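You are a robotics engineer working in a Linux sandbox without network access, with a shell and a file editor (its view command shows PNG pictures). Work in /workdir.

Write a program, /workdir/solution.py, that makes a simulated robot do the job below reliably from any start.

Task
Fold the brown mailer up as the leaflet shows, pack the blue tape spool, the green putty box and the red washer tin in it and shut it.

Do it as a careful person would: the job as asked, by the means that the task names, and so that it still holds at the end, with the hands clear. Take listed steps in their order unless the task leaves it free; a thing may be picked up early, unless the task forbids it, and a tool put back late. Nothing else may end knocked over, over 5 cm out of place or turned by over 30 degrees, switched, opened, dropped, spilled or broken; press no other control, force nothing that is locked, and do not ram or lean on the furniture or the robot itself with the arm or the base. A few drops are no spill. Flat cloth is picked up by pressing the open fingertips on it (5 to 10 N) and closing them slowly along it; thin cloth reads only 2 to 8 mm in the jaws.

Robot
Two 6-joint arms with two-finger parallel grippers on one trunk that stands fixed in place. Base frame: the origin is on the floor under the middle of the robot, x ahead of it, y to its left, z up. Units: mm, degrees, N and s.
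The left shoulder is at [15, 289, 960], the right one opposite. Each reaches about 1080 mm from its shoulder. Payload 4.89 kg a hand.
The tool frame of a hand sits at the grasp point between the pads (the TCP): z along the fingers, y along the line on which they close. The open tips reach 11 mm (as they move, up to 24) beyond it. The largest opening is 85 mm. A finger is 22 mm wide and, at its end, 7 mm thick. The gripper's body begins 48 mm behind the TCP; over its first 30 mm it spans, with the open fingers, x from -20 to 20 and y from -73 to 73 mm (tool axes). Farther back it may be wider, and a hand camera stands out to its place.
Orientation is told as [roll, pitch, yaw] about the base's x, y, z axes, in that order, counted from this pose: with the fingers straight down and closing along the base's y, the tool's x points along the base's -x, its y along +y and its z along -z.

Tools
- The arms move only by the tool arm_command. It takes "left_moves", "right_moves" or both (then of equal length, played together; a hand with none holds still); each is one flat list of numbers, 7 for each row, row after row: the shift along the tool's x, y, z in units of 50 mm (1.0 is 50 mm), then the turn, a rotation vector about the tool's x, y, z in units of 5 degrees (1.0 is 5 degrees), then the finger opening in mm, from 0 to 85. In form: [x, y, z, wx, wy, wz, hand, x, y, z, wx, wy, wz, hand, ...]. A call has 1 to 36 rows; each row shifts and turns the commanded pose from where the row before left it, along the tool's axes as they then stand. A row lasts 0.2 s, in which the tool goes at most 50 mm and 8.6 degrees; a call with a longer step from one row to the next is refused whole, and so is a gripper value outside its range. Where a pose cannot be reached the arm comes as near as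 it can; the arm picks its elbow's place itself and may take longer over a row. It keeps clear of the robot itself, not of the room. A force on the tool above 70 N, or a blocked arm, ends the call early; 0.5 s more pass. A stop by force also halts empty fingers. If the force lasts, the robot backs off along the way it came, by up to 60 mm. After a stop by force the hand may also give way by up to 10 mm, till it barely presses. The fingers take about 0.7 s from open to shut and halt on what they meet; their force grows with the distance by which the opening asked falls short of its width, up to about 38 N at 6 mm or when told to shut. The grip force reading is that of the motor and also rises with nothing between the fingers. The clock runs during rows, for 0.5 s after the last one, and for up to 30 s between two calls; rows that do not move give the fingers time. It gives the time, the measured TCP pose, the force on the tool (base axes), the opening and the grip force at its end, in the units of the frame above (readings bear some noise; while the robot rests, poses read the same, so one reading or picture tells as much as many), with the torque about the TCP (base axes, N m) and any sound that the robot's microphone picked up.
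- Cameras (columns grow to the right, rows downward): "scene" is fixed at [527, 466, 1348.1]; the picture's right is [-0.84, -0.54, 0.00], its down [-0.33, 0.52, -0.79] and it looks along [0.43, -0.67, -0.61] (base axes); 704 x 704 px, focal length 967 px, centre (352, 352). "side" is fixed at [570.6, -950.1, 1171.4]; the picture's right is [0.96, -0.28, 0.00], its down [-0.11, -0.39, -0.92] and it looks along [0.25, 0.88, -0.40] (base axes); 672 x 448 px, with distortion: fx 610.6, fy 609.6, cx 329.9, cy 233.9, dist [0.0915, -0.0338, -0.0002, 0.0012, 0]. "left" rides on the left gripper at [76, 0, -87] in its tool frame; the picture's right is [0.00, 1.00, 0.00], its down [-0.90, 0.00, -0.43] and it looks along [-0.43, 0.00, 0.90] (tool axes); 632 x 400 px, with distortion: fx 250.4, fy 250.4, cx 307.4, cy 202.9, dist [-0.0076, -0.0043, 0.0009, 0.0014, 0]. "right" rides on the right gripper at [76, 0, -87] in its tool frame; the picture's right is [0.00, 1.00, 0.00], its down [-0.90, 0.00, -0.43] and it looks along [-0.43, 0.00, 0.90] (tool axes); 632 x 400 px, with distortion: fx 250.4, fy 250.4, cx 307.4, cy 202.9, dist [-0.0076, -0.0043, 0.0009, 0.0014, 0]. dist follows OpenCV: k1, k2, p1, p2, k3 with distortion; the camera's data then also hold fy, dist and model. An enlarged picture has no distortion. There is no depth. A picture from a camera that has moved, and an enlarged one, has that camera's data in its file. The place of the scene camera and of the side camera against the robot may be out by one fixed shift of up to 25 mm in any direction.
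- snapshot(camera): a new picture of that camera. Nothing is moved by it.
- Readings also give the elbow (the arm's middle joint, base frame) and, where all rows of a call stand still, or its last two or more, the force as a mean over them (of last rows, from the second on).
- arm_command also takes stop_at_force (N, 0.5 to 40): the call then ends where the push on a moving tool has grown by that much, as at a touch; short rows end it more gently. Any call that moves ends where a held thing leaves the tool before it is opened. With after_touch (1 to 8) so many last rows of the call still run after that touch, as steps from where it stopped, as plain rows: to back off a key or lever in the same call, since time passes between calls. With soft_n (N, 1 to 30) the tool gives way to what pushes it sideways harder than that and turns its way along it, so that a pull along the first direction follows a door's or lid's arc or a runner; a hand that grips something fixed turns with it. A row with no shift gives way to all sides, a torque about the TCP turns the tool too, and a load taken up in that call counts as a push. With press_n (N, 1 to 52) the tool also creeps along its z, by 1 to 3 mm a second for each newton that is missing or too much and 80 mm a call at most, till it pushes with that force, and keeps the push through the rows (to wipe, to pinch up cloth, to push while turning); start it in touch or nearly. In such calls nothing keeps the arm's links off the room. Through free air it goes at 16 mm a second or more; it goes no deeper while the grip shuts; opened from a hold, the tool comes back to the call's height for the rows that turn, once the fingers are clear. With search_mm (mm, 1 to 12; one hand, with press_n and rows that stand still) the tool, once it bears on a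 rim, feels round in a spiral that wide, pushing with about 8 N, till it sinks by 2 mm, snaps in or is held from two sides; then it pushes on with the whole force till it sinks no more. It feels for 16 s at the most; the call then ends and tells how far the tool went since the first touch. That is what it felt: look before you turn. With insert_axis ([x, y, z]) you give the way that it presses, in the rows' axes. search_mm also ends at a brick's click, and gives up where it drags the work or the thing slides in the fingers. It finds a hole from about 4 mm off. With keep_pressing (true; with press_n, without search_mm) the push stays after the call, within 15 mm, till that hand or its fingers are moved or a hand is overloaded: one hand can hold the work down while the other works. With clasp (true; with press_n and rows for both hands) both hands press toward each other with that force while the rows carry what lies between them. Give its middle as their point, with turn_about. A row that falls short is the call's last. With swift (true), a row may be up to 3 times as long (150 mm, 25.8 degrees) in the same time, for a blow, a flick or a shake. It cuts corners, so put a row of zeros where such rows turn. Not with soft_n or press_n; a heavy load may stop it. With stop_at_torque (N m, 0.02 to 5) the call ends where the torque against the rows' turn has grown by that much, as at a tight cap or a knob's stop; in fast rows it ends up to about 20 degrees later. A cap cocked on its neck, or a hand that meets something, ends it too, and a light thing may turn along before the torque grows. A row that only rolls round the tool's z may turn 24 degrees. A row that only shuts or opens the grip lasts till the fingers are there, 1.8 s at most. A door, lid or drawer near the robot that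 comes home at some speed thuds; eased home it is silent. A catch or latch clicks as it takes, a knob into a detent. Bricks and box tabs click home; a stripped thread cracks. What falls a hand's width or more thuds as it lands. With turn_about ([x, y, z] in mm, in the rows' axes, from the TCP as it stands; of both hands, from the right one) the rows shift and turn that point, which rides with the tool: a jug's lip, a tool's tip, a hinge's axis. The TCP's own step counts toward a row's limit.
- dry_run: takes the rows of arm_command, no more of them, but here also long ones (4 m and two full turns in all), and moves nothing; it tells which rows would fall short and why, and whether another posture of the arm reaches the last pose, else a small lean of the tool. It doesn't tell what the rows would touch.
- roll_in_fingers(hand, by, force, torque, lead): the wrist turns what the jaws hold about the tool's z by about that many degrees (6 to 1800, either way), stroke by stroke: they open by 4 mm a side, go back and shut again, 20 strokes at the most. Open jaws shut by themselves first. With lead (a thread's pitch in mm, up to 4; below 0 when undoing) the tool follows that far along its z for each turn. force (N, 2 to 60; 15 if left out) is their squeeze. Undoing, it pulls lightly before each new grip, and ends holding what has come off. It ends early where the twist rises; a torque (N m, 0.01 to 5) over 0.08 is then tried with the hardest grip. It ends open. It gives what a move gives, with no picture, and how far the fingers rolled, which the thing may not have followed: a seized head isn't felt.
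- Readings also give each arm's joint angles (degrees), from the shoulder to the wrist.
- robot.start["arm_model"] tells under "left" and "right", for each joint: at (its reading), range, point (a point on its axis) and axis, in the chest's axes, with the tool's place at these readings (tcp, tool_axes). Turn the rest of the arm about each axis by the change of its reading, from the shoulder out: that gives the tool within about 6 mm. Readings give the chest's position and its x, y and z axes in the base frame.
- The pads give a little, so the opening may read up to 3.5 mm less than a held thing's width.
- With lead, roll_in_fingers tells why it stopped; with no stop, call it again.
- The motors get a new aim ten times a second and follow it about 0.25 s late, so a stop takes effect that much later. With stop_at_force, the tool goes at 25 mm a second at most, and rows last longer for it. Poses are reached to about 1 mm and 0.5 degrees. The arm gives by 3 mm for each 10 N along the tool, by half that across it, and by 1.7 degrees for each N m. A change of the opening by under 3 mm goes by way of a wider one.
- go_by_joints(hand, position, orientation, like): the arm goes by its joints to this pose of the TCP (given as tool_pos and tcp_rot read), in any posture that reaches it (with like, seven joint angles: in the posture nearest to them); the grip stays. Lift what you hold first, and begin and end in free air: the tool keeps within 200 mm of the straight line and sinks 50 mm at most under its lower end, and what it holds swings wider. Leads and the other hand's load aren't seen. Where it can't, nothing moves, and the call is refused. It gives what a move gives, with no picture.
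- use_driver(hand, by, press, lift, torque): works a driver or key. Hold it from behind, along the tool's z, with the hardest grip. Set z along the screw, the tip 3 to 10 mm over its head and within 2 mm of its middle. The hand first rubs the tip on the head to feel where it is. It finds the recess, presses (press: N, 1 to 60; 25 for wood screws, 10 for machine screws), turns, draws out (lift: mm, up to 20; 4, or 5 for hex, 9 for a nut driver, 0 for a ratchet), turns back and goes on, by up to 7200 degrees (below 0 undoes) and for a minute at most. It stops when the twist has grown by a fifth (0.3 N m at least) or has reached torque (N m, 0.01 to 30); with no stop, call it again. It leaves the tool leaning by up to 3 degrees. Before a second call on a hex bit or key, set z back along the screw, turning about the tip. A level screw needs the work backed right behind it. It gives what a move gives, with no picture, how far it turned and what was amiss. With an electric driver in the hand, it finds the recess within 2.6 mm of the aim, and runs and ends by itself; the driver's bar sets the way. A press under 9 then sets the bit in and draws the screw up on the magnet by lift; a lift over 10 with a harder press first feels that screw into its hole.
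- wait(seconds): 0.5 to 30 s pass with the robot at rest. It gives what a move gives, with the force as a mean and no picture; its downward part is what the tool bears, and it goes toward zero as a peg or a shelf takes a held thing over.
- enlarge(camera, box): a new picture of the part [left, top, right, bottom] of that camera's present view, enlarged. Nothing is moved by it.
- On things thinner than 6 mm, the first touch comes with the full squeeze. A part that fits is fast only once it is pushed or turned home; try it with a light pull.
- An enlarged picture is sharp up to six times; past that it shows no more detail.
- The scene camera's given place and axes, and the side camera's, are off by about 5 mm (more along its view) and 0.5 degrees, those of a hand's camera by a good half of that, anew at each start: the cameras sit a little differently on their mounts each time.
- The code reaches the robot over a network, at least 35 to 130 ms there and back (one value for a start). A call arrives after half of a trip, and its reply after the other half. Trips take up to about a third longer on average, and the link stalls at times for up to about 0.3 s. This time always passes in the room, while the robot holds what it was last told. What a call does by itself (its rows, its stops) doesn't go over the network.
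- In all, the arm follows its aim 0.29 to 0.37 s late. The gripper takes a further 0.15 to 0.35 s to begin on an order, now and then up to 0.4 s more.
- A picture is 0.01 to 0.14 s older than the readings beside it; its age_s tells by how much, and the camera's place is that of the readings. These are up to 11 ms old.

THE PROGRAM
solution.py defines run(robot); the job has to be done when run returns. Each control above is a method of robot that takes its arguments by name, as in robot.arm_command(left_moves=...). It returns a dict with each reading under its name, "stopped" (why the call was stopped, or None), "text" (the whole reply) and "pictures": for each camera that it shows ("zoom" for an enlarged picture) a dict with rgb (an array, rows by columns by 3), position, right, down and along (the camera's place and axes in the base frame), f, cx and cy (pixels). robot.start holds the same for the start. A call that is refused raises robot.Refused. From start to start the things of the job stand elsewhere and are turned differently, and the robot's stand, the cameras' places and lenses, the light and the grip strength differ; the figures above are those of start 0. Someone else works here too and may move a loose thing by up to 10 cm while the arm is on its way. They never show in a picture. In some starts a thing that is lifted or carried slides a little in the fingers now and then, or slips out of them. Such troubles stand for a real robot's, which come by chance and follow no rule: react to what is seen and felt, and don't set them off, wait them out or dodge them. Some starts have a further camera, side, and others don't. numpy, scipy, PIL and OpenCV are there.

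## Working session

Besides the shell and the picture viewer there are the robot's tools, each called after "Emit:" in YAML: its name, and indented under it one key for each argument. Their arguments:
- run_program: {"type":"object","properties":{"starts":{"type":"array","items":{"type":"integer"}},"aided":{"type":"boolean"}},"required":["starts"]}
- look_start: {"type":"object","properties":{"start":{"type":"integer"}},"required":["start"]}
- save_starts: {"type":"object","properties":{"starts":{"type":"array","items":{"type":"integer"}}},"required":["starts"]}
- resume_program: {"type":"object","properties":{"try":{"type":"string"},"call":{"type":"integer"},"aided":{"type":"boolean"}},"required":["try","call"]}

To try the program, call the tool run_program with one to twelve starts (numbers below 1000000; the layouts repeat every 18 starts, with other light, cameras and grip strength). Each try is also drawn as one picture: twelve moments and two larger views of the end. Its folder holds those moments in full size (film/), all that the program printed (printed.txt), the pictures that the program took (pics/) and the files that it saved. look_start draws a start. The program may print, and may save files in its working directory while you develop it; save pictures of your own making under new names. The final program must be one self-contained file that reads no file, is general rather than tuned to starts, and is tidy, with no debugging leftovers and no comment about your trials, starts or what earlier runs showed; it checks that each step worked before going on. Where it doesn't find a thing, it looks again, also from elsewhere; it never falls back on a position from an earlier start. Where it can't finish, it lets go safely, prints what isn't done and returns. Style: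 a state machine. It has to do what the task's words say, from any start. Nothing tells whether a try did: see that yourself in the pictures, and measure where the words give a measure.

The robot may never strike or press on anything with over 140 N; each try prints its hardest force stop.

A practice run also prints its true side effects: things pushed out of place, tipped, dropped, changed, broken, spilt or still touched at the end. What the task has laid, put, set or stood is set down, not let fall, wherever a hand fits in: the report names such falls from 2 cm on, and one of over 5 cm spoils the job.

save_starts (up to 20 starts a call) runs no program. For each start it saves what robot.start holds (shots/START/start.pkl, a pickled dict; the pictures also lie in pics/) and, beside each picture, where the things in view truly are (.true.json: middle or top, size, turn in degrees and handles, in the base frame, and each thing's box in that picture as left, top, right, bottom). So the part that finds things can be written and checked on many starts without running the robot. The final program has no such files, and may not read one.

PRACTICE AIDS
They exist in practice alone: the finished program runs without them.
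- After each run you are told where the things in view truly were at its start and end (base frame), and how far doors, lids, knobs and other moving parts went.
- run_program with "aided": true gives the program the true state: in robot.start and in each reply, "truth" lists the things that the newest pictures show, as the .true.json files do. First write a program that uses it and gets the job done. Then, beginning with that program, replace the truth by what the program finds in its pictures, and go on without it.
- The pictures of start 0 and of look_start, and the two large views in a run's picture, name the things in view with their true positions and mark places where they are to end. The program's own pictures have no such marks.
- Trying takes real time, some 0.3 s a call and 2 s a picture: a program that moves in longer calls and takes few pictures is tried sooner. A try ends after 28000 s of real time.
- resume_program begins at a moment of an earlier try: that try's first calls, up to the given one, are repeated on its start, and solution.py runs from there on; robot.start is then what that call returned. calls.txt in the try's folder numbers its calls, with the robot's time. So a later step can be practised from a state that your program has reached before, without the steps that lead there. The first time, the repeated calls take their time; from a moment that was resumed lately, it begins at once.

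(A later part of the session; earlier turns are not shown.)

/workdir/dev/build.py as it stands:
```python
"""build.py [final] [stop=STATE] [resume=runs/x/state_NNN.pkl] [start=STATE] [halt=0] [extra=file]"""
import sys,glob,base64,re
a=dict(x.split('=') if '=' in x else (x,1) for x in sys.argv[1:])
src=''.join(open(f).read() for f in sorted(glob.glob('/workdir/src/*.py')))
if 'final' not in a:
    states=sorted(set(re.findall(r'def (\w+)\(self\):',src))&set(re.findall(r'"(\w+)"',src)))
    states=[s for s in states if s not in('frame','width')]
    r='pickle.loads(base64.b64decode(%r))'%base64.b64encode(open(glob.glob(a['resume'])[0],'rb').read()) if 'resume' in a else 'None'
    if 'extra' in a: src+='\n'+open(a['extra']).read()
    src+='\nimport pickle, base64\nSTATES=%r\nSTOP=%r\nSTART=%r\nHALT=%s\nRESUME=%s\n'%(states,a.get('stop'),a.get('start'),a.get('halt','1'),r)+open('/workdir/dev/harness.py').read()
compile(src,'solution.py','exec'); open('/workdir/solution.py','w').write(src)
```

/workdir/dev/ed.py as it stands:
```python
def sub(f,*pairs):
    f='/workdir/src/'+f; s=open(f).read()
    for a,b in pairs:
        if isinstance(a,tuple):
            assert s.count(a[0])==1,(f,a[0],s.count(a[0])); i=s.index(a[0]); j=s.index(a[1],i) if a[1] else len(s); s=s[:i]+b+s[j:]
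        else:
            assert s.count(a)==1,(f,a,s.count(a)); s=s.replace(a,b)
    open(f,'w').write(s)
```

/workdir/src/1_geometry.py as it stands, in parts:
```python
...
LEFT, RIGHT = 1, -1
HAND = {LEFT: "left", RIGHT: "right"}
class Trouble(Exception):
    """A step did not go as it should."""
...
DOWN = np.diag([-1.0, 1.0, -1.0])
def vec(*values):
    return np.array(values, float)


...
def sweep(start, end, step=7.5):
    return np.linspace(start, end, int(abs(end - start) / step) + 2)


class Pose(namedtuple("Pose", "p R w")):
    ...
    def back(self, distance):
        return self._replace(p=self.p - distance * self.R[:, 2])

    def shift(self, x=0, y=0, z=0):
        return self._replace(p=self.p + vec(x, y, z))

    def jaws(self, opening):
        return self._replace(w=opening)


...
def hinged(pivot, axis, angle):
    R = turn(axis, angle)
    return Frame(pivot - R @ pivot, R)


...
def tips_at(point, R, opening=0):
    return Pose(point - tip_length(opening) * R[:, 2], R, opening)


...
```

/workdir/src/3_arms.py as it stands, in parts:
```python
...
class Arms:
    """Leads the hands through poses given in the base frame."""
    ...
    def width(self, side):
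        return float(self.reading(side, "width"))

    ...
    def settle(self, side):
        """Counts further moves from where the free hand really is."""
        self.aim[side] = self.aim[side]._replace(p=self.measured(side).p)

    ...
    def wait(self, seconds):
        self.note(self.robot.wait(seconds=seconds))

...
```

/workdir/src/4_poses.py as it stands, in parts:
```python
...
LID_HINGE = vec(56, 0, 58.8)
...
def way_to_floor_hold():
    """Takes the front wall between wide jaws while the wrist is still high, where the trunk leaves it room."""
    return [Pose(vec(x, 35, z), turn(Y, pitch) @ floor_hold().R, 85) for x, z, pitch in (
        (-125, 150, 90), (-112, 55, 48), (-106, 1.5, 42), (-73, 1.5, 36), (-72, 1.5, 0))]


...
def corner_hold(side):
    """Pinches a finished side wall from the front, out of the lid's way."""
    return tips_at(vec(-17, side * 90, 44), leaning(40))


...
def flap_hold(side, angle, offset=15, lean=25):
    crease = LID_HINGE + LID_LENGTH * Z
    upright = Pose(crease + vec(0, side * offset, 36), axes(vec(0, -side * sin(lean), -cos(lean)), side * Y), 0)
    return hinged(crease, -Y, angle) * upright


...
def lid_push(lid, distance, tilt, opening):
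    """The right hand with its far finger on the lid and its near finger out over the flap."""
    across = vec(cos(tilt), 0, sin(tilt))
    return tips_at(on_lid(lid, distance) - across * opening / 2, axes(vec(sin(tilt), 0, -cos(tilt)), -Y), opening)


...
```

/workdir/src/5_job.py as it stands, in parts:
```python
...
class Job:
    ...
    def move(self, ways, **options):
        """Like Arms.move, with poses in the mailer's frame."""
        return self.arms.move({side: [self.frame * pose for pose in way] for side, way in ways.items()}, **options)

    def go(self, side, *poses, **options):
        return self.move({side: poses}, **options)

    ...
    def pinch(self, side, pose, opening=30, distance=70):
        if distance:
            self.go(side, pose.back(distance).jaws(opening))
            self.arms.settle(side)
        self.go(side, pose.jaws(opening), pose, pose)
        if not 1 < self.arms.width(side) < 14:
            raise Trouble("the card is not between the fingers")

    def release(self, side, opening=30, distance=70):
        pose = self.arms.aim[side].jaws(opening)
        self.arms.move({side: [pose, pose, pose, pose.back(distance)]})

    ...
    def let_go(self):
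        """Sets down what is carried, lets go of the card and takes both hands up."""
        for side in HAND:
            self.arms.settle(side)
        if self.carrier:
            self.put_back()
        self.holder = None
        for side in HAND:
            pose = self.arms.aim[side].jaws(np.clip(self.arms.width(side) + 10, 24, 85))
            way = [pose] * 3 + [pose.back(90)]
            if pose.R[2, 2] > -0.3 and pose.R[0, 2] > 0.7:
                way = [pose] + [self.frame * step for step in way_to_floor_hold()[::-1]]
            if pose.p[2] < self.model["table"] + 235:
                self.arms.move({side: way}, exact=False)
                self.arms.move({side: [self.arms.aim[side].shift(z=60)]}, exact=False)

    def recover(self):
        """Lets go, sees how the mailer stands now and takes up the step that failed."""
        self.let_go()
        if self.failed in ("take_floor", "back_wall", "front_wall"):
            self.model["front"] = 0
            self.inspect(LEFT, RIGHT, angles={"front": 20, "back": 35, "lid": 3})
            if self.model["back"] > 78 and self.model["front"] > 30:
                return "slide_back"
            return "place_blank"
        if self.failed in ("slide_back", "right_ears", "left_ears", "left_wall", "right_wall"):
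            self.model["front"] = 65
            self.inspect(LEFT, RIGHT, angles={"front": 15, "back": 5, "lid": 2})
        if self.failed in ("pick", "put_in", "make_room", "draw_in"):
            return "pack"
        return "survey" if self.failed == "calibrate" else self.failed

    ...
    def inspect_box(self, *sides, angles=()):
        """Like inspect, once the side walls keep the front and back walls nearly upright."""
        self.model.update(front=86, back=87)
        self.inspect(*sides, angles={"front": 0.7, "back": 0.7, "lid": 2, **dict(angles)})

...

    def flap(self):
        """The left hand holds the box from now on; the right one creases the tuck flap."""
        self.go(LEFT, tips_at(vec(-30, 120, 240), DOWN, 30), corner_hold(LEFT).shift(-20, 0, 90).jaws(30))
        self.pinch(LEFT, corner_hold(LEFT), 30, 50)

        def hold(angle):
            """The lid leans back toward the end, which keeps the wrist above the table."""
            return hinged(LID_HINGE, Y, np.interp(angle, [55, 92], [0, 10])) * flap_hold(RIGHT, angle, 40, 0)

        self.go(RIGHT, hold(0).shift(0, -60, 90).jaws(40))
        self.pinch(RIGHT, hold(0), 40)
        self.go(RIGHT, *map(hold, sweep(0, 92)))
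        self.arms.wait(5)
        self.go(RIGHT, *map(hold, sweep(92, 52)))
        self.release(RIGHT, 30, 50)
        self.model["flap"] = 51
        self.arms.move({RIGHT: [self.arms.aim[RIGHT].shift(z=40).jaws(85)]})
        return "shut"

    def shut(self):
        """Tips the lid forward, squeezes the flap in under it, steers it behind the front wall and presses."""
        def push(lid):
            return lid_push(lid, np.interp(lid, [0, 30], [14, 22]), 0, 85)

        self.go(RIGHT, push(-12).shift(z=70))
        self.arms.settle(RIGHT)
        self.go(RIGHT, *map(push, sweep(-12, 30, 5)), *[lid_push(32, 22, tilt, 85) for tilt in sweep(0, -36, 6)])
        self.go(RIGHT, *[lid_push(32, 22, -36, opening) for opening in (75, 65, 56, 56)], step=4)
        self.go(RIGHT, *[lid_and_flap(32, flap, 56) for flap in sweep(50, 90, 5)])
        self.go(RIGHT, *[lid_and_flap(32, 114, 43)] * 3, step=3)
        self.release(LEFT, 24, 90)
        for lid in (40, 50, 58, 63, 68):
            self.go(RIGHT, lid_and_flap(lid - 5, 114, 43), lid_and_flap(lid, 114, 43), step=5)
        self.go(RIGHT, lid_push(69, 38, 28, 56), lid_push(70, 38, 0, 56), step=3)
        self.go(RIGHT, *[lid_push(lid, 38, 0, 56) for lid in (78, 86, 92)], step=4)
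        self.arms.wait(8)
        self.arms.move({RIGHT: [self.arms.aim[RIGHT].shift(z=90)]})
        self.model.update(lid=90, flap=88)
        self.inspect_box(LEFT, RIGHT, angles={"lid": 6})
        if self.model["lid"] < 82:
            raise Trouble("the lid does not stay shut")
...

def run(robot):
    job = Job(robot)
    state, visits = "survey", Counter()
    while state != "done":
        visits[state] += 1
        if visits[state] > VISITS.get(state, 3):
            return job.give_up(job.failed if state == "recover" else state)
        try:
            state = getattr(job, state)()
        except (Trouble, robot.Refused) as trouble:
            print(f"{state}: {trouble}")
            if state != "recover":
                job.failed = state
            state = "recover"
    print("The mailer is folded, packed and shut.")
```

```bash
cd /workdir/dev; cat > /tmp/e.py <<'E'
from ed import sub
sub('5_job.py',
('''        for side in HAND:
            pose = self.arms.aim[side].jaws(np.clip(self.arms.width(side) + 10, 24, 85))
            way = [pose] * 3 + [pose.back(90)]
            if pose.R[2, 2] > -0.3 and pose.R[0, 2] > 0.7:
                way = [pose] + [self.frame * step for step in way_to_floor_hold()[::-1]]
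            if pose.p[2] < self.model["table"] + 235:
''','''        for side in sorted(HAND, key=lambda side: -self.arms.aim[side].p[2]):
            pose = self.arms.aim[side].jaws(np.clip(self.arms.width(side) + 10, 24, 85))
            height = pose.p[2] - self.model["table"]
            way = [pose] * 3 + [pose.back(90)]
            if side == LEFT and height < 60 and pose.R[2, 2] > -0.3:
                way = [pose] + [self.frame * step for step in way_to_floor_hold()[::-1]]
            if height < 235:
'''),
('''        if self.failed in ("pick", "put_in", "make_room", "draw_in"):
            return "pack"
''','''        if self.failed in ("pick", "put_in", "make_room", "draw_in", "wings"):
            return "pack"
        if self.failed in ("flap", "shut"):
            self.model.update(lid=30, flap=45)
            self.inspect_box(LEFT, RIGHT, angles={"lid": 20, "flap": 25})
            return "flap" if self.model["lid"] < 20 else "shut"
'''),
(('    def flap(self):','def run(robot)'),'''    def flap(self):
        """The left hand holds the box from now on; the right one creases the tuck flap."""
        def hold(angle):
            """The lid leans back toward the end, which keeps the wrist above the table."""
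            return hinged(LID_HINGE, Y, np.interp(angle, [55, 92], [0, 10])) * flap_hold(RIGHT, angle, 40, 0)

        self.go(LEFT, tips_at(vec(-30, 120, 240), DOWN, 30), corner_hold(LEFT).shift(-20, 0, 90).jaws(30))
        self.pinch(LEFT, corner_hold(LEFT), 30, 50)
        self.holder = LEFT
        self.go(RIGHT, hold(self.model["flap"]).back(70).shift(0, -60, 20).jaws(40))
        self.pinch(RIGHT, hold(self.model["flap"]), 40)
        self.go(RIGHT, *map(hold, sweep(self.model["flap"], 92)))
        self.arms.wait(5)
        self.go(RIGHT, *map(hold, sweep(92, 52)))
        self.release(RIGHT, 30, 50)
        self.arms.move({RIGHT: [self.arms.aim[RIGHT].shift(z=40).jaws(85)]})
        self.model.update(lid=0, flap=51)
        return "shut"

    def shut(self):
        """Tips the lid forward, squeezes the flap in under it, steers it behind the front wall and presses."""
        def push(lid):
            return lid_push(lid, np.interp(lid, [0, 30], [14, 22]), 0, 85)

        start = self.model["lid"] - 12
        lid = np.clip(start + 15, 32, 58)
        self.go(RIGHT, push(start).shift(z=70))
        self.arms.settle(RIGHT)
        self.go(RIGHT, *map(push, sweep(start, lid - 2, 5)), *[lid_push(lid, 22, tilt, 85) for tilt in sweep(0, lid - 68, 6)])
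        self.go(RIGHT, *[lid_push(lid, 22, lid - 68, opening) for opening in (75, 65, 56, 56)], step=4)
        self.go(RIGHT, *[lid_and_flap(lid, flap, 56) for flap in sweep(50, 90, 5)])
        self.go(RIGHT, *[lid_and_flap(lid, 114, 43)] * 3, step=3)
        if self.holder:
            self.release(LEFT, 24, 90)
            self.holder = None
        for angle in sweep(lid, 68, 6)[1:]:
            self.go(RIGHT, lid_and_flap(angle, 114, 43), step=5)
        self.go(RIGHT, lid_push(69, 38, 28, 56), lid_push(70, 38, 0, 56), step=3)
        self.go(RIGHT, *[lid_push(angle, 38, 0, 56) for angle in (78, 86, 92)], step=4)
        self.arms.wait(8)
        self.arms.move({RIGHT: [self.arms.aim[RIGHT].shift(z=90)]})
        self.model.update(lid=80, flap=88)
        self.inspect_box(LEFT, RIGHT, angles={"lid": 15})
        if self.model["lid"] < 82:
            raise Trouble("the lid does not stay shut")
        return "done"


'''))
E
PYTHONPATH=.:$PYTHONPATH python3 /tmp/e.py; cd ..; ls runs/051_start71/state_* | tail -3; grep "== flap" runs/051_start71/log.txt; for d in runs/051_*; do grep " fit" $d/log.txt | tail -1 | cut -c1-120; done
cat > dev/x_f.py <<'E'
_wait = Arms.wait; _n = Counter()
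def _wait2(self, seconds):
    _n[seconds] += 1
    if seconds == 5 and _n[5] == 1: raise Trouble("injected in flap")
    return _wait(self, seconds)
Arms.wait = _wait2
_laf = lid_and_flap
def lid_and_flap(lid, flap, opening):
    if lid > 64 and not _n['l']:
        _n['l'] = 1; raise Trouble("injected in shut")
    return _laf(lid, flap, opening)
E
```

```text
runs/051_start71/state_329.pkl
runs/051_start71/state_335.pkl
runs/051_start71/state_346.pkl
== flap call 335 t 648.8 T 680,-165,721 y0 t0 bw86 fw83 riw95 rwt84
 fit 305 lr q0.87 x=666.9 y=-159.4 yaw=0.2 front=86.7 back=88.1 lid=89.8 err [-4.1 -0.4  0.2]
 fit 312 lr q0.88 x=678.1 y=-167.1 yaw=0.2 front=86.5 back=88.0 lid=90.1 err [-2.9 -0.1  0.2]
 fit 393 lr q0.91 x=677.6 y=-168.8 yaw=0.3 front=86.6 back=88.1 lid=89.8 err [-2.4 -0.8  0.3]
 fit 364 lr q0.89 x=673.9 y=-166.2 yaw=-0.8 front=86.6 back=88.0 lid=89.4 err [-3.1 -0.2  0.2]
 fit 337 lr q0.80 x=680.2 y=-166.6 yaw=0.3 front=86.8 back=88.2 lid=90.1 err [-3.8  0.4  0.3]
 fit 294 lr q0.50 x=760.5 y=-166.9 yaw=7.3 front=50.3 back=82.2 lid=1.6 err [0.5 0.1 0.3]
 fit 350 lr q0.90 x=690.7 y=-166.7 yaw=-0.7 front=86.5 back=88.0 lid=90.0 err [-2.3  0.3  0.3]
 fit 335 lr q0.92 x=683.1 y=-167.6 yaw=-0.2 front=86.5 back=88.1 lid=90.0 err [-2.9 -1.6 -0.2]
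 fit 348 lr q0.90 x=704.7 y=-160.7 yaw=0.1 front=86.8 back=87.7 lid=88.9 err [-3.3  0.3  0.1]
 fit 305 lr q0.81 x=681.0 y=-166.5 yaw=1.1 front=86.1 back=87.8 lid=90.2 err [-2.  -0.5  0.1]
 fit 331 lr q0.71 x=671.0 y=-165.0 yaw=-0.9 front=85.7 back=87.4 lid=88.8 err [-3.  -1.   0.1]
 fit 344 lr q0.82 x=675.0 y=-167.9 yaw=0.4 front=86.2 back=87.8 lid=89.2 err [-4.   0.1 -0.6]
```

```bash
cd /workdir; python3 dev/build.py resume=runs/051_start71/state_335.pkl halt=0 extra=dev/x_f.py
```

```text
(no output)
```

Emit:
resume_program:
  try: "051_start71"
  call: 335
  aided: true

```text
start 71: the program ran to its end; ended at 720 s after 60 calls; force stops 0; side effects: none; picture: runs/056_start71/film.png
truly, at the start (base frame, mm): brown mailer middle [692.0, -206.0, 721.0], turned -107.0 degrees; blue tape spool middle [915.0, -11.0, 728.0], turned 25.0 degrees; brown mailer inside top [696.0, -207.0, 723.0], turned -107.0 degrees; green putty box middle [893.0, -397.0, 729.0], turned 154.0 degrees; red washer tin middle [794.0, 152.0, 728.0], turned -27.0 degrees; brown mailer left inner wall middle [748.0, -27.0, 721.0], turned to 0.0 degrees (shut 90.0, open 0.0); brown mailer left front ear middle [648.0, -73.0, 721.0], turned to -0.0 degrees (shut 90.0, open 0.0); brown mailer right inner wall middle [636.0, -384.0, 721.0], turned to 0.0 degrees (shut 90.0, open 0.0); brown mailer right wall top middle [646.0, -353.0, 721.0], turned to 0.0 degrees (shut 90.0, open 0.0); brown mailer left wall top middle [739.0, -58.0, 721.0], turned to 0.0 degrees (shut 90.0, open 0.0); brown mailer right outer wall middle [655.0, -322.0, 721.0], turned to -0.0 degrees (shut 90.0, open 0.0); brown mailer left outer wall middle [729.0, -89.0, 721.0], turned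 to -0.0 degrees (shut 90.0, open 0.0); brown mailer right front ear middle [580.0, -289.0, 721.0], turned to -0.0 degrees (shut 90.0, open 0.0); brown mailer right back ear middle [736.0, -338.0, 721.0], turned to 0.0 degrees (shut 90.0, open 0.0); yellow screen middle [687.0, 355.0, 741.0], turned -90.0 degrees; yellow screen middle [745.0, 355.0, 741.0], turned -90.0 degrees
truly, at the end (base frame, mm): brown mailer middle [757.0, -71.0, 721.0], turned -41.0 degrees; blue tape spool middle [915.0, -23.0, 728.0], turned 20.0 degrees; brown mailer inside top [760.0, -68.0, 723.0], turned -41.0 degrees; green putty box middle [800.0, -121.0, 732.0], turned -131.0 degrees; red washer tin middle [799.0, 143.0, 728.0], turned -29.0 degrees; brown mailer left lid wing middle [720.0, 44.0, 832.0], turned to 0.1 degrees (shut 90.0, open 0.0); brown mailer tuck flap middle [802.0, -19.0, 909.0], turned to 1.2 degrees (shut 90.0, open 0.0); brown mailer lid middle [798.0, -24.0, 832.0], turned to -0.9 degrees (shut 90.0, open 0.0); brown mailer left wall top middle [689.0, -12.0, 780.0], turned to 89.8 degrees (shut 90.0, open 0.0); brown mailer left back ear middle [710.0, 12.0, 751.0], turned to 89.4 degrees (shut 90.0, open 0.0); brown mailer left outer wall middle [686.0, -10.0, 751.0], turned to 89.5 degrees (shut 90.0, open 0.0); brown mailer left inner wall middle [692.0, -15.0, 751.0], turned to 89.5 degrees (shut 90.0, open 0.0); brown mailer left front ear middle [667.0, -37.0, 752.0], turned to 89.4 degrees (shut 90.0, open 0.0); brown mailer back wall middle [794.0, -29.0, 751.0], turned to 86.0 degrees (shut 90.0, open 0.0); brown mailer right lid wing middle [876.0, -91.0, 832.0], turned to 1.3 degrees (shut 90.0, open 0.0); yellow screen middle [687.0, 355.0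, 741.0], turned -90.0 degrees
truly, parts that move: brown mailer left inner wall turns from 90 (shut) to 0 (open) degrees: 0 at the start, 0 to 109.3 on the way, 89.5 at the end; brown mailer left front ear turns from 90 (shut) to 0 (open) degrees: -0 at the start, -0 to 150.9 on the way, 89.4 at the end; brown mailer right inner wall turns from 90 (shut) to 0 (open) degrees: 0 at the start, 0 to 109.5 on the way, 94.7 at the end; brown mailer right wall top turns from 90 (shut) to 0 (open) degrees: 0 at the start, -0.2 to 92.4 on the way, 84.6 at the end; brown mailer left wall top turns from 90 (shut) to 0 (open) degrees: 0 at the start, -0.2 to 99.1 on the way, 89.8 at the end; brown mailer right outer wall turns from 90 (shut) to 0 (open) degrees: -0 at the start, -0 to 90.4 on the way, 89.5 at the end; brown mailer left outer wall turns from 90 (shut) to 0 (open) degrees: -0 at the start, -0 to 90.4 on the way, 89.5 at the end; brown mailer right front ear turns from 90 (shut) to 0 (open) degrees: -0 at the start, -0 to 154.3 on the way, 89.4 at the end
flap: the card is not between the fingers
recover: the mailer is not seen where it should be
recover: the mailer is not seen where it should be
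flap: the card is not between the fingers
recover: the mailer is not seen where it should be
recover: the mailer is not seen where it should be
recover: the mailer is not seen where it should be
recover: the mailer is not seen where it should be
recover: the mailer is not seen where it should be
Not done: the step 'flap' and all after it, so the mailer is not shut. Packed: blue tape spool, green putty box, red washer tin.
```

```bash
cd /workdir; d=$(ls -d runs/* | tail -1); cat $d/log.txt | sed -E 's/ (riw|rwt|liw|lwt|bw|fw)[0-9]+//g' | cut -c1-130 | awk 'NR>6'
```

```text
  . 339 l[528,-97,852] F[0,0,0] w23.8 T 668,-140,721 y-12 t0
  . 340 l[528,-97,911] F[-1,0,0] w23.8 T 668,-140,721 y-12 t0
  . 341 l[739,-7,961] F[0,0,1] w84.6 r[668,-382,961] F[1,0,0] w85.4 T 668,-140,721 y-12 t0
 fit 343 lr q0.04 x=678.3 y=-164.3 yaw=0.3 front=85.9 back=86.9 lid=-4.1 flap=51.3 err [ 10.3 -24.3  12.3]
 fit 343 lr q0.07 x=700.2 y=-138.4 yaw=16.7 front=86.0 back=87.0 lid=13.3 flap=34.8 err [32.2  1.6 28.7]
  . 344 l[680,141,992] F[0,-1,0] w84.6 r[614,-430,991] F[-1,0,1] w85.4 T 668,-140,721 y-12 t0
 fit 346 lrlr q0.04 x=679.1 y=-164.3 yaw=-0.4 front=86.0 back=87.0 lid=-0.1 flap=35.6 err [ 11.1 -24.3  11.6]
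 fit 346 lrlr q0.12 x=685.6 y=-140.1 yaw=4.3 front=86.0 back=86.9 lid=0.9 flap=38.7 err [17.6 -0.1 16.3]
TROUBLE recover the mailer is not seen where it should be
== recover call 346 t 661.9 T 668,-140,721 y-12 t0
  . 347 l[638,65,960] F[0,0,0] w84.6 r[668,-380,965] F[0,0,-1] w85.4 T 668,-140,721 y-12 t0
 fit 349 lr q0.10 x=678.5 y=-165.4 yaw=-0.3 front=86.0 back=87.0 lid=17.5 flap=10.7 err [ 10.5 -25.4  11.7]
 fit 349 lr q0.27 x=709.9 y=-151.6 yaw=-19.8 front=86.0 back=87.0 lid=17.7 flap=-15.2 err [ 41.9 -11.6  -7.8]
  . 350 l[640,102,991] F[0,0,0] w84.6 r[618,-428,989] F[-1,1,-1] w85.4 T 668,-140,721 y-12 t0
 fit 352 lrlr q0.04 x=677.8 y=-159.7 yaw=-1.8 front=86.0 back=87.1 lid=-4.8 flap=32.9 err [  9.8 -19.7  10.2]
 fit 352 lrlr q0.15 x=714.6 y=-157.8 yaw=-28.6 front=86.0 back=87.0 lid=14.7 flap=48.5 err [ 46.6 -17.8 -16.6]
TROUBLE recover the mailer is not seen where it should be
== recover call 352 t 667.9 T 668,-140,721 y-12 t0
  . 353 l[645,43,958] F[0,1,0] w84.6 r[667,-380,960] F[0,0,1] w85.4 T 668,-140,721 y-12 t0
 fit 355 lr q0.10 x=678.7 y=-165.1 yaw=-0.6 front=86.0 back=87.0 lid=17.0 flap=-12.4 err [ 10.7 -25.1  11.4]
 fit 355 lr q0.26 x=700.9 y=-147.3 yaw=-11.8 front=86.0 back=87.0 lid=18.5 flap=45.0 err [32.9 -7.3  0.2]
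  . 356 l[647,103,994] F[-1,-1,0] w84.6 r[618,-428,988] F[0,0,0] w85.4 T 668,-140,721 y-12 t0
 fit 358 lrlr q0.04 x=679.2 y=-160.2 yaw=-1.2 front=86.0 back=87.1 lid=-3.8 flap=35.6 err [ 11.2 -20.2  10.8]
 fit 358 lrlr q0.26 x=699.4 y=-146.7 yaw=-11.7 front=86.0 back=87.0 lid=7.4 flap=45.2 err [31.4 -6.7  0.3]
== flap call 358 t 673.9 T 668,-140,721 y-12 t0
  . 359 l[595,-39,870] F[0,0,0] w30.1 T 668,-140,721 y-12 t0
  . 360 l[584,-31,819] F[0,0,1] w30.1 T 668,-140,721 y-12 t0
  . 361 l[668,-94,780] F[0,0,0] w0.0 g26 T 776,-88,762 y43 t50 ! stopped in row 4 (left hand): the held thing left the tool; the c
  . 362 l[671,-88,780] F[0,-1,-1] w0.0 g26 T 776,-87,760 y45 t46 ! stopped in row 3 (left hand): the held thing left the tool; the
  . 363 l[685,-53,784] F[0,0,0] w0.0 g25 T 765,-74,721 y49 t0
TROUBLE flap the card is not between the fingers
== recover call 363 t 686.0 T 765,-74,721 y49 t0
  . 364 l[628,-38,852] F[0,0,0] w23.9 T 757,-71,721 y49 t0
  . 365 l[630,-40,912] F[0,0,0] w23.9 T 757,-71,721 y49 t0
  . 366 l[734,67,960] F[-1,1,0] w85.3 r[646,-355,962] F[0,0,0] w85.4 T 757,-71,721 y49 t0
 fit 368 lr q0.02 x=700.2 y=-146.9 yaw=-11.8 front=86.0 back=87.0 lid=34.1 flap=45.9 err [-56.8 -75.9 -60.8]
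 fit 368 lr q0.06 x=736.8 y=-75.9 yaw=5.0 front=86.0 back=86.9 lid=5.1 flap=45.1 err [-20.2  -4.9 -44. ]
  . 369 l[692,125,991] F[0,0,0] w85.3 r[588,-394,991] F[0,0,0] w85.4 T 757,-71,721 y49 t0
 fit 371 lrlr q0.08 x=693.4 y=-143.4 yaw=-10.4 front=85.8 back=87.0 lid=10.5 flap=16.2 err [-63.6 -72.4 -59.4]
 fit 371 lrlr q0.08 x=745.9 y=-71.3 yaw=13.7 front=86.0 back=87.0 lid=11.9 flap=42.9 err [-11.1  -0.3 -35.3]
TROUBLE recover the mailer is not seen where it should be
== recover call 371 t 694.8 T 757,-71,721 y49 t0
  . 372 l[734,64,959] F[0,0,-1] w85.3 r[644,-355,962] F[1,0,0] w85.4 T 757,-71,721 y49 t0
 fit 374 lr q0.02 x=699.9 y=-146.8 yaw=-11.7 front=86.0 back=87.0 lid=33.7 flap=45.6 err [-57.1 -75.8 -60.7]
 fit 374 lr q0.12 x=737.6 y=-77.5 yaw=9.7 front=86.0 back=87.0 lid=8.5 flap=45.0 err [-19.4  -6.5 -39.3]
  . 375 l[698,127,989] F[0,0,1] w85.3 r[584,-395,993] F[0,0,1] w85.4 T 757,-71,721 y49 t0
 fit 377 lrlr q0.10 x=693.9 y=-142.8 yaw=-9.9 front=85.8 back=86.9 lid=11.1 flap=16.1 err [-63.1 -71.8 -58.9]
 fit 377 lrlr q0.09 x=739.6 y=-76.5 yaw=11.3 front=86.0 back=86.9 lid=8.6 flap=28.9 err [-17.4  -5.5 -37.7]
TROUBLE recover the mailer is not seen where it should be
== recover call 377 t 700.8 T 757,-71,721 y49 t0
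  . 378 l[732,65,963] F[0,0,0] w85.3 r[648,-353,962] F[0,0,0] w85.4 T 757,-71,721 y49 t0
 fit 380 lr q0.02 x=699.9 y=-146.8 yaw=-11.7 front=86.0 back=87.0 lid=33.5 flap=45.6 err [-57.1 -75.8 -60.7]
 fit 380 lr q0.09 x=736.5 y=-78.5 yaw=12.1 front=86.0 back=86.9 lid=8.6 flap=45.0 err [-20.5  -7.5 -36.9]
  . 381 l[694,122,994] F[-1,0,0] w85.3 r[586,-394,988] F[0,0,0] w85.4 T 757,-71,721 y49 t0
 fit 383 lrlr q0.07 x=693.7 y=-143.7 yaw=-10.5 front=85.8 back=87.0 lid=10.3 flap=40.5 err [-63.3 -72.7 -59.5]
 fit 383 lrlr q0.08 x=746.7 y=-71.2 yaw=15.2 front=86.0 back=86.9 lid=14.1 flap=45.0 err [-10.3  -0.2 -33.8]
TROUBLE recover the mailer is not seen where it should be
== recover call 383 t 707.0 T 757,-71,721 y49 t0
  . 384 l[731,68,960] F[0,0,0] w85.3 r[646,-354,959] F[0,0,0] w85.4 T 757,-71,721 y49 t0
 fit 386 lr q0.02 x=699.9 y=-146.1 yaw=-11.8 front=86.0 back=87.0 lid=14.7 flap=45.0 err [-57.1 -75.1 -60.8]
 fit 386 lr q0.11 x=737.1 y=-77.8 yaw=6.8 front=86.0 back=86.9 lid=9.3 flap=45.0 err [-19.9  -6.8 -42.2]
  . 387 l[695,128,989] F[1,0,0] w85.3 r[586,-392,989] F[0,0,0] w85.4 T 757,-71,721 y49 t0
 fit 389 lrlr q0.10 x=693.5 y=-143.4 yaw=-10.1 front=85.8 back=86.9 lid=11.2 flap=17.3 err [-63.5 -72.4 -59.1]
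 fit 389 lrlr q0.10 x=738.0 y=-78.4 yaw=14.0 front=86.1 back=87.0 lid=11.7 flap=41.7 err [-19.   -7.4 -35. ]
TROUBLE recover the mailer is not seen where it should be
== recover call 389 t 713.8 T 757,-71,721 y49 t0
  . 390 l[732,64,964] F[-1,-1,0] w85.3 r[644,-356,960] F[0,0,0] w85.4 T 757,-71,721 y49 t0
 fit 392 lr q0.02 x=700.4 y=-146.8 yaw=-11.7 front=86.0 back=87.0 lid=34.5 flap=45.6 err [-56.6 -75.8 -60.7]
 fit 392 lr q0.12 x=733.1 y=-80.8 yaw=8.7 front=86.0 back=87.0 lid=7.4 flap=45.0 err [-23.9  -9.8 -40.3]
  . 393 l[696,126,990] F[0,0,0] w85.3 r[588,-395,989] F[0,1,0] w85.4 T 757,-71,721 y49 t0
 fit 395 lrlr q0.09 x=694.0 y=-143.5 yaw=-10.2 front=85.8 back=86.9 lid=11.3 flap=17.0 err [-63.  -72.5 -59.2]
 fit 395 lrlr q0.09 x=739.2 y=-76.1 yaw=11.7 front=86.0 back=87.0 lid=9.5 flap=36.5 err [-17.8  -5.1 -37.3]
TROUBLE recover the mailer is not seen where it should be
== end 395 719.9 T 757,-71,721 y49 t0 edge 519.9 table 719.708696284493 mounts [ 1.3 -2.1  4.1  0.1 -0.  -0.2 -0.4  2.   4.8  0.1 
```

```bash
cd /workdir; ls; ls runs | tail -20; wc -l src/*; cat dev/build.py
```

```text
dev
m.png
m_scene.png
pics
runs
shots
solution.py
src
start0
050_start68
050_start71
050_start72
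051_start60
051_start66
051_start68
051_start71
051_start73
051_start74
051_start76
051_start77
051_start80
051_start82
051_start83
051_start87
052_start74
053_start74
054_start74
055_start74
056_start71
  182 src/1_geometry.py
  227 src/2_vision.py
   99 src/3_arms.py
  154 src/4_poses.py
  696 src/5_job.py
 1358 total
"""build.py [final] [stop=STATE] [resume=runs/x/state_NNN.pkl] [start=STATE] [halt=0] [extra=file]"""
import sys,glob,base64,re
a=dict(x.split('=') if '=' in x else (x,1) for x in sys.argv[1:])
src=''.join(open(f).read() for f in sorted(glob.glob('/workdir/src/*.py')))
if 'final' not in a:
    states=sorted(set(re.findall(r'def (\w+)\(self\):',src))&set(re.findall(r'"(\w+)"',src)))
    states=[s for s in states if s not in('frame','width')]
    r='pickle.loads(base64.b64decode(%r))'%base64.b64encode(open(glob.glob(a['resume'])[0],'rb').read()) if 'resume' in a else 'None'
    if 'extra' in a: src+='\n'+open(a['extra']).read()
    src+='\nimport pickle, base64\nSTATES=%r\nSTOP=%r\nSTART=%r\nHALT=%s\nRESUME=%s\n'%(states,a.get('stop'),a.get('start'),a.get('halt','1'),r)+open('/workdir/dev/harness.py').read()
compile(src,'solution.py','exec'); open('/workdir/solution.py','w').write(src)
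```

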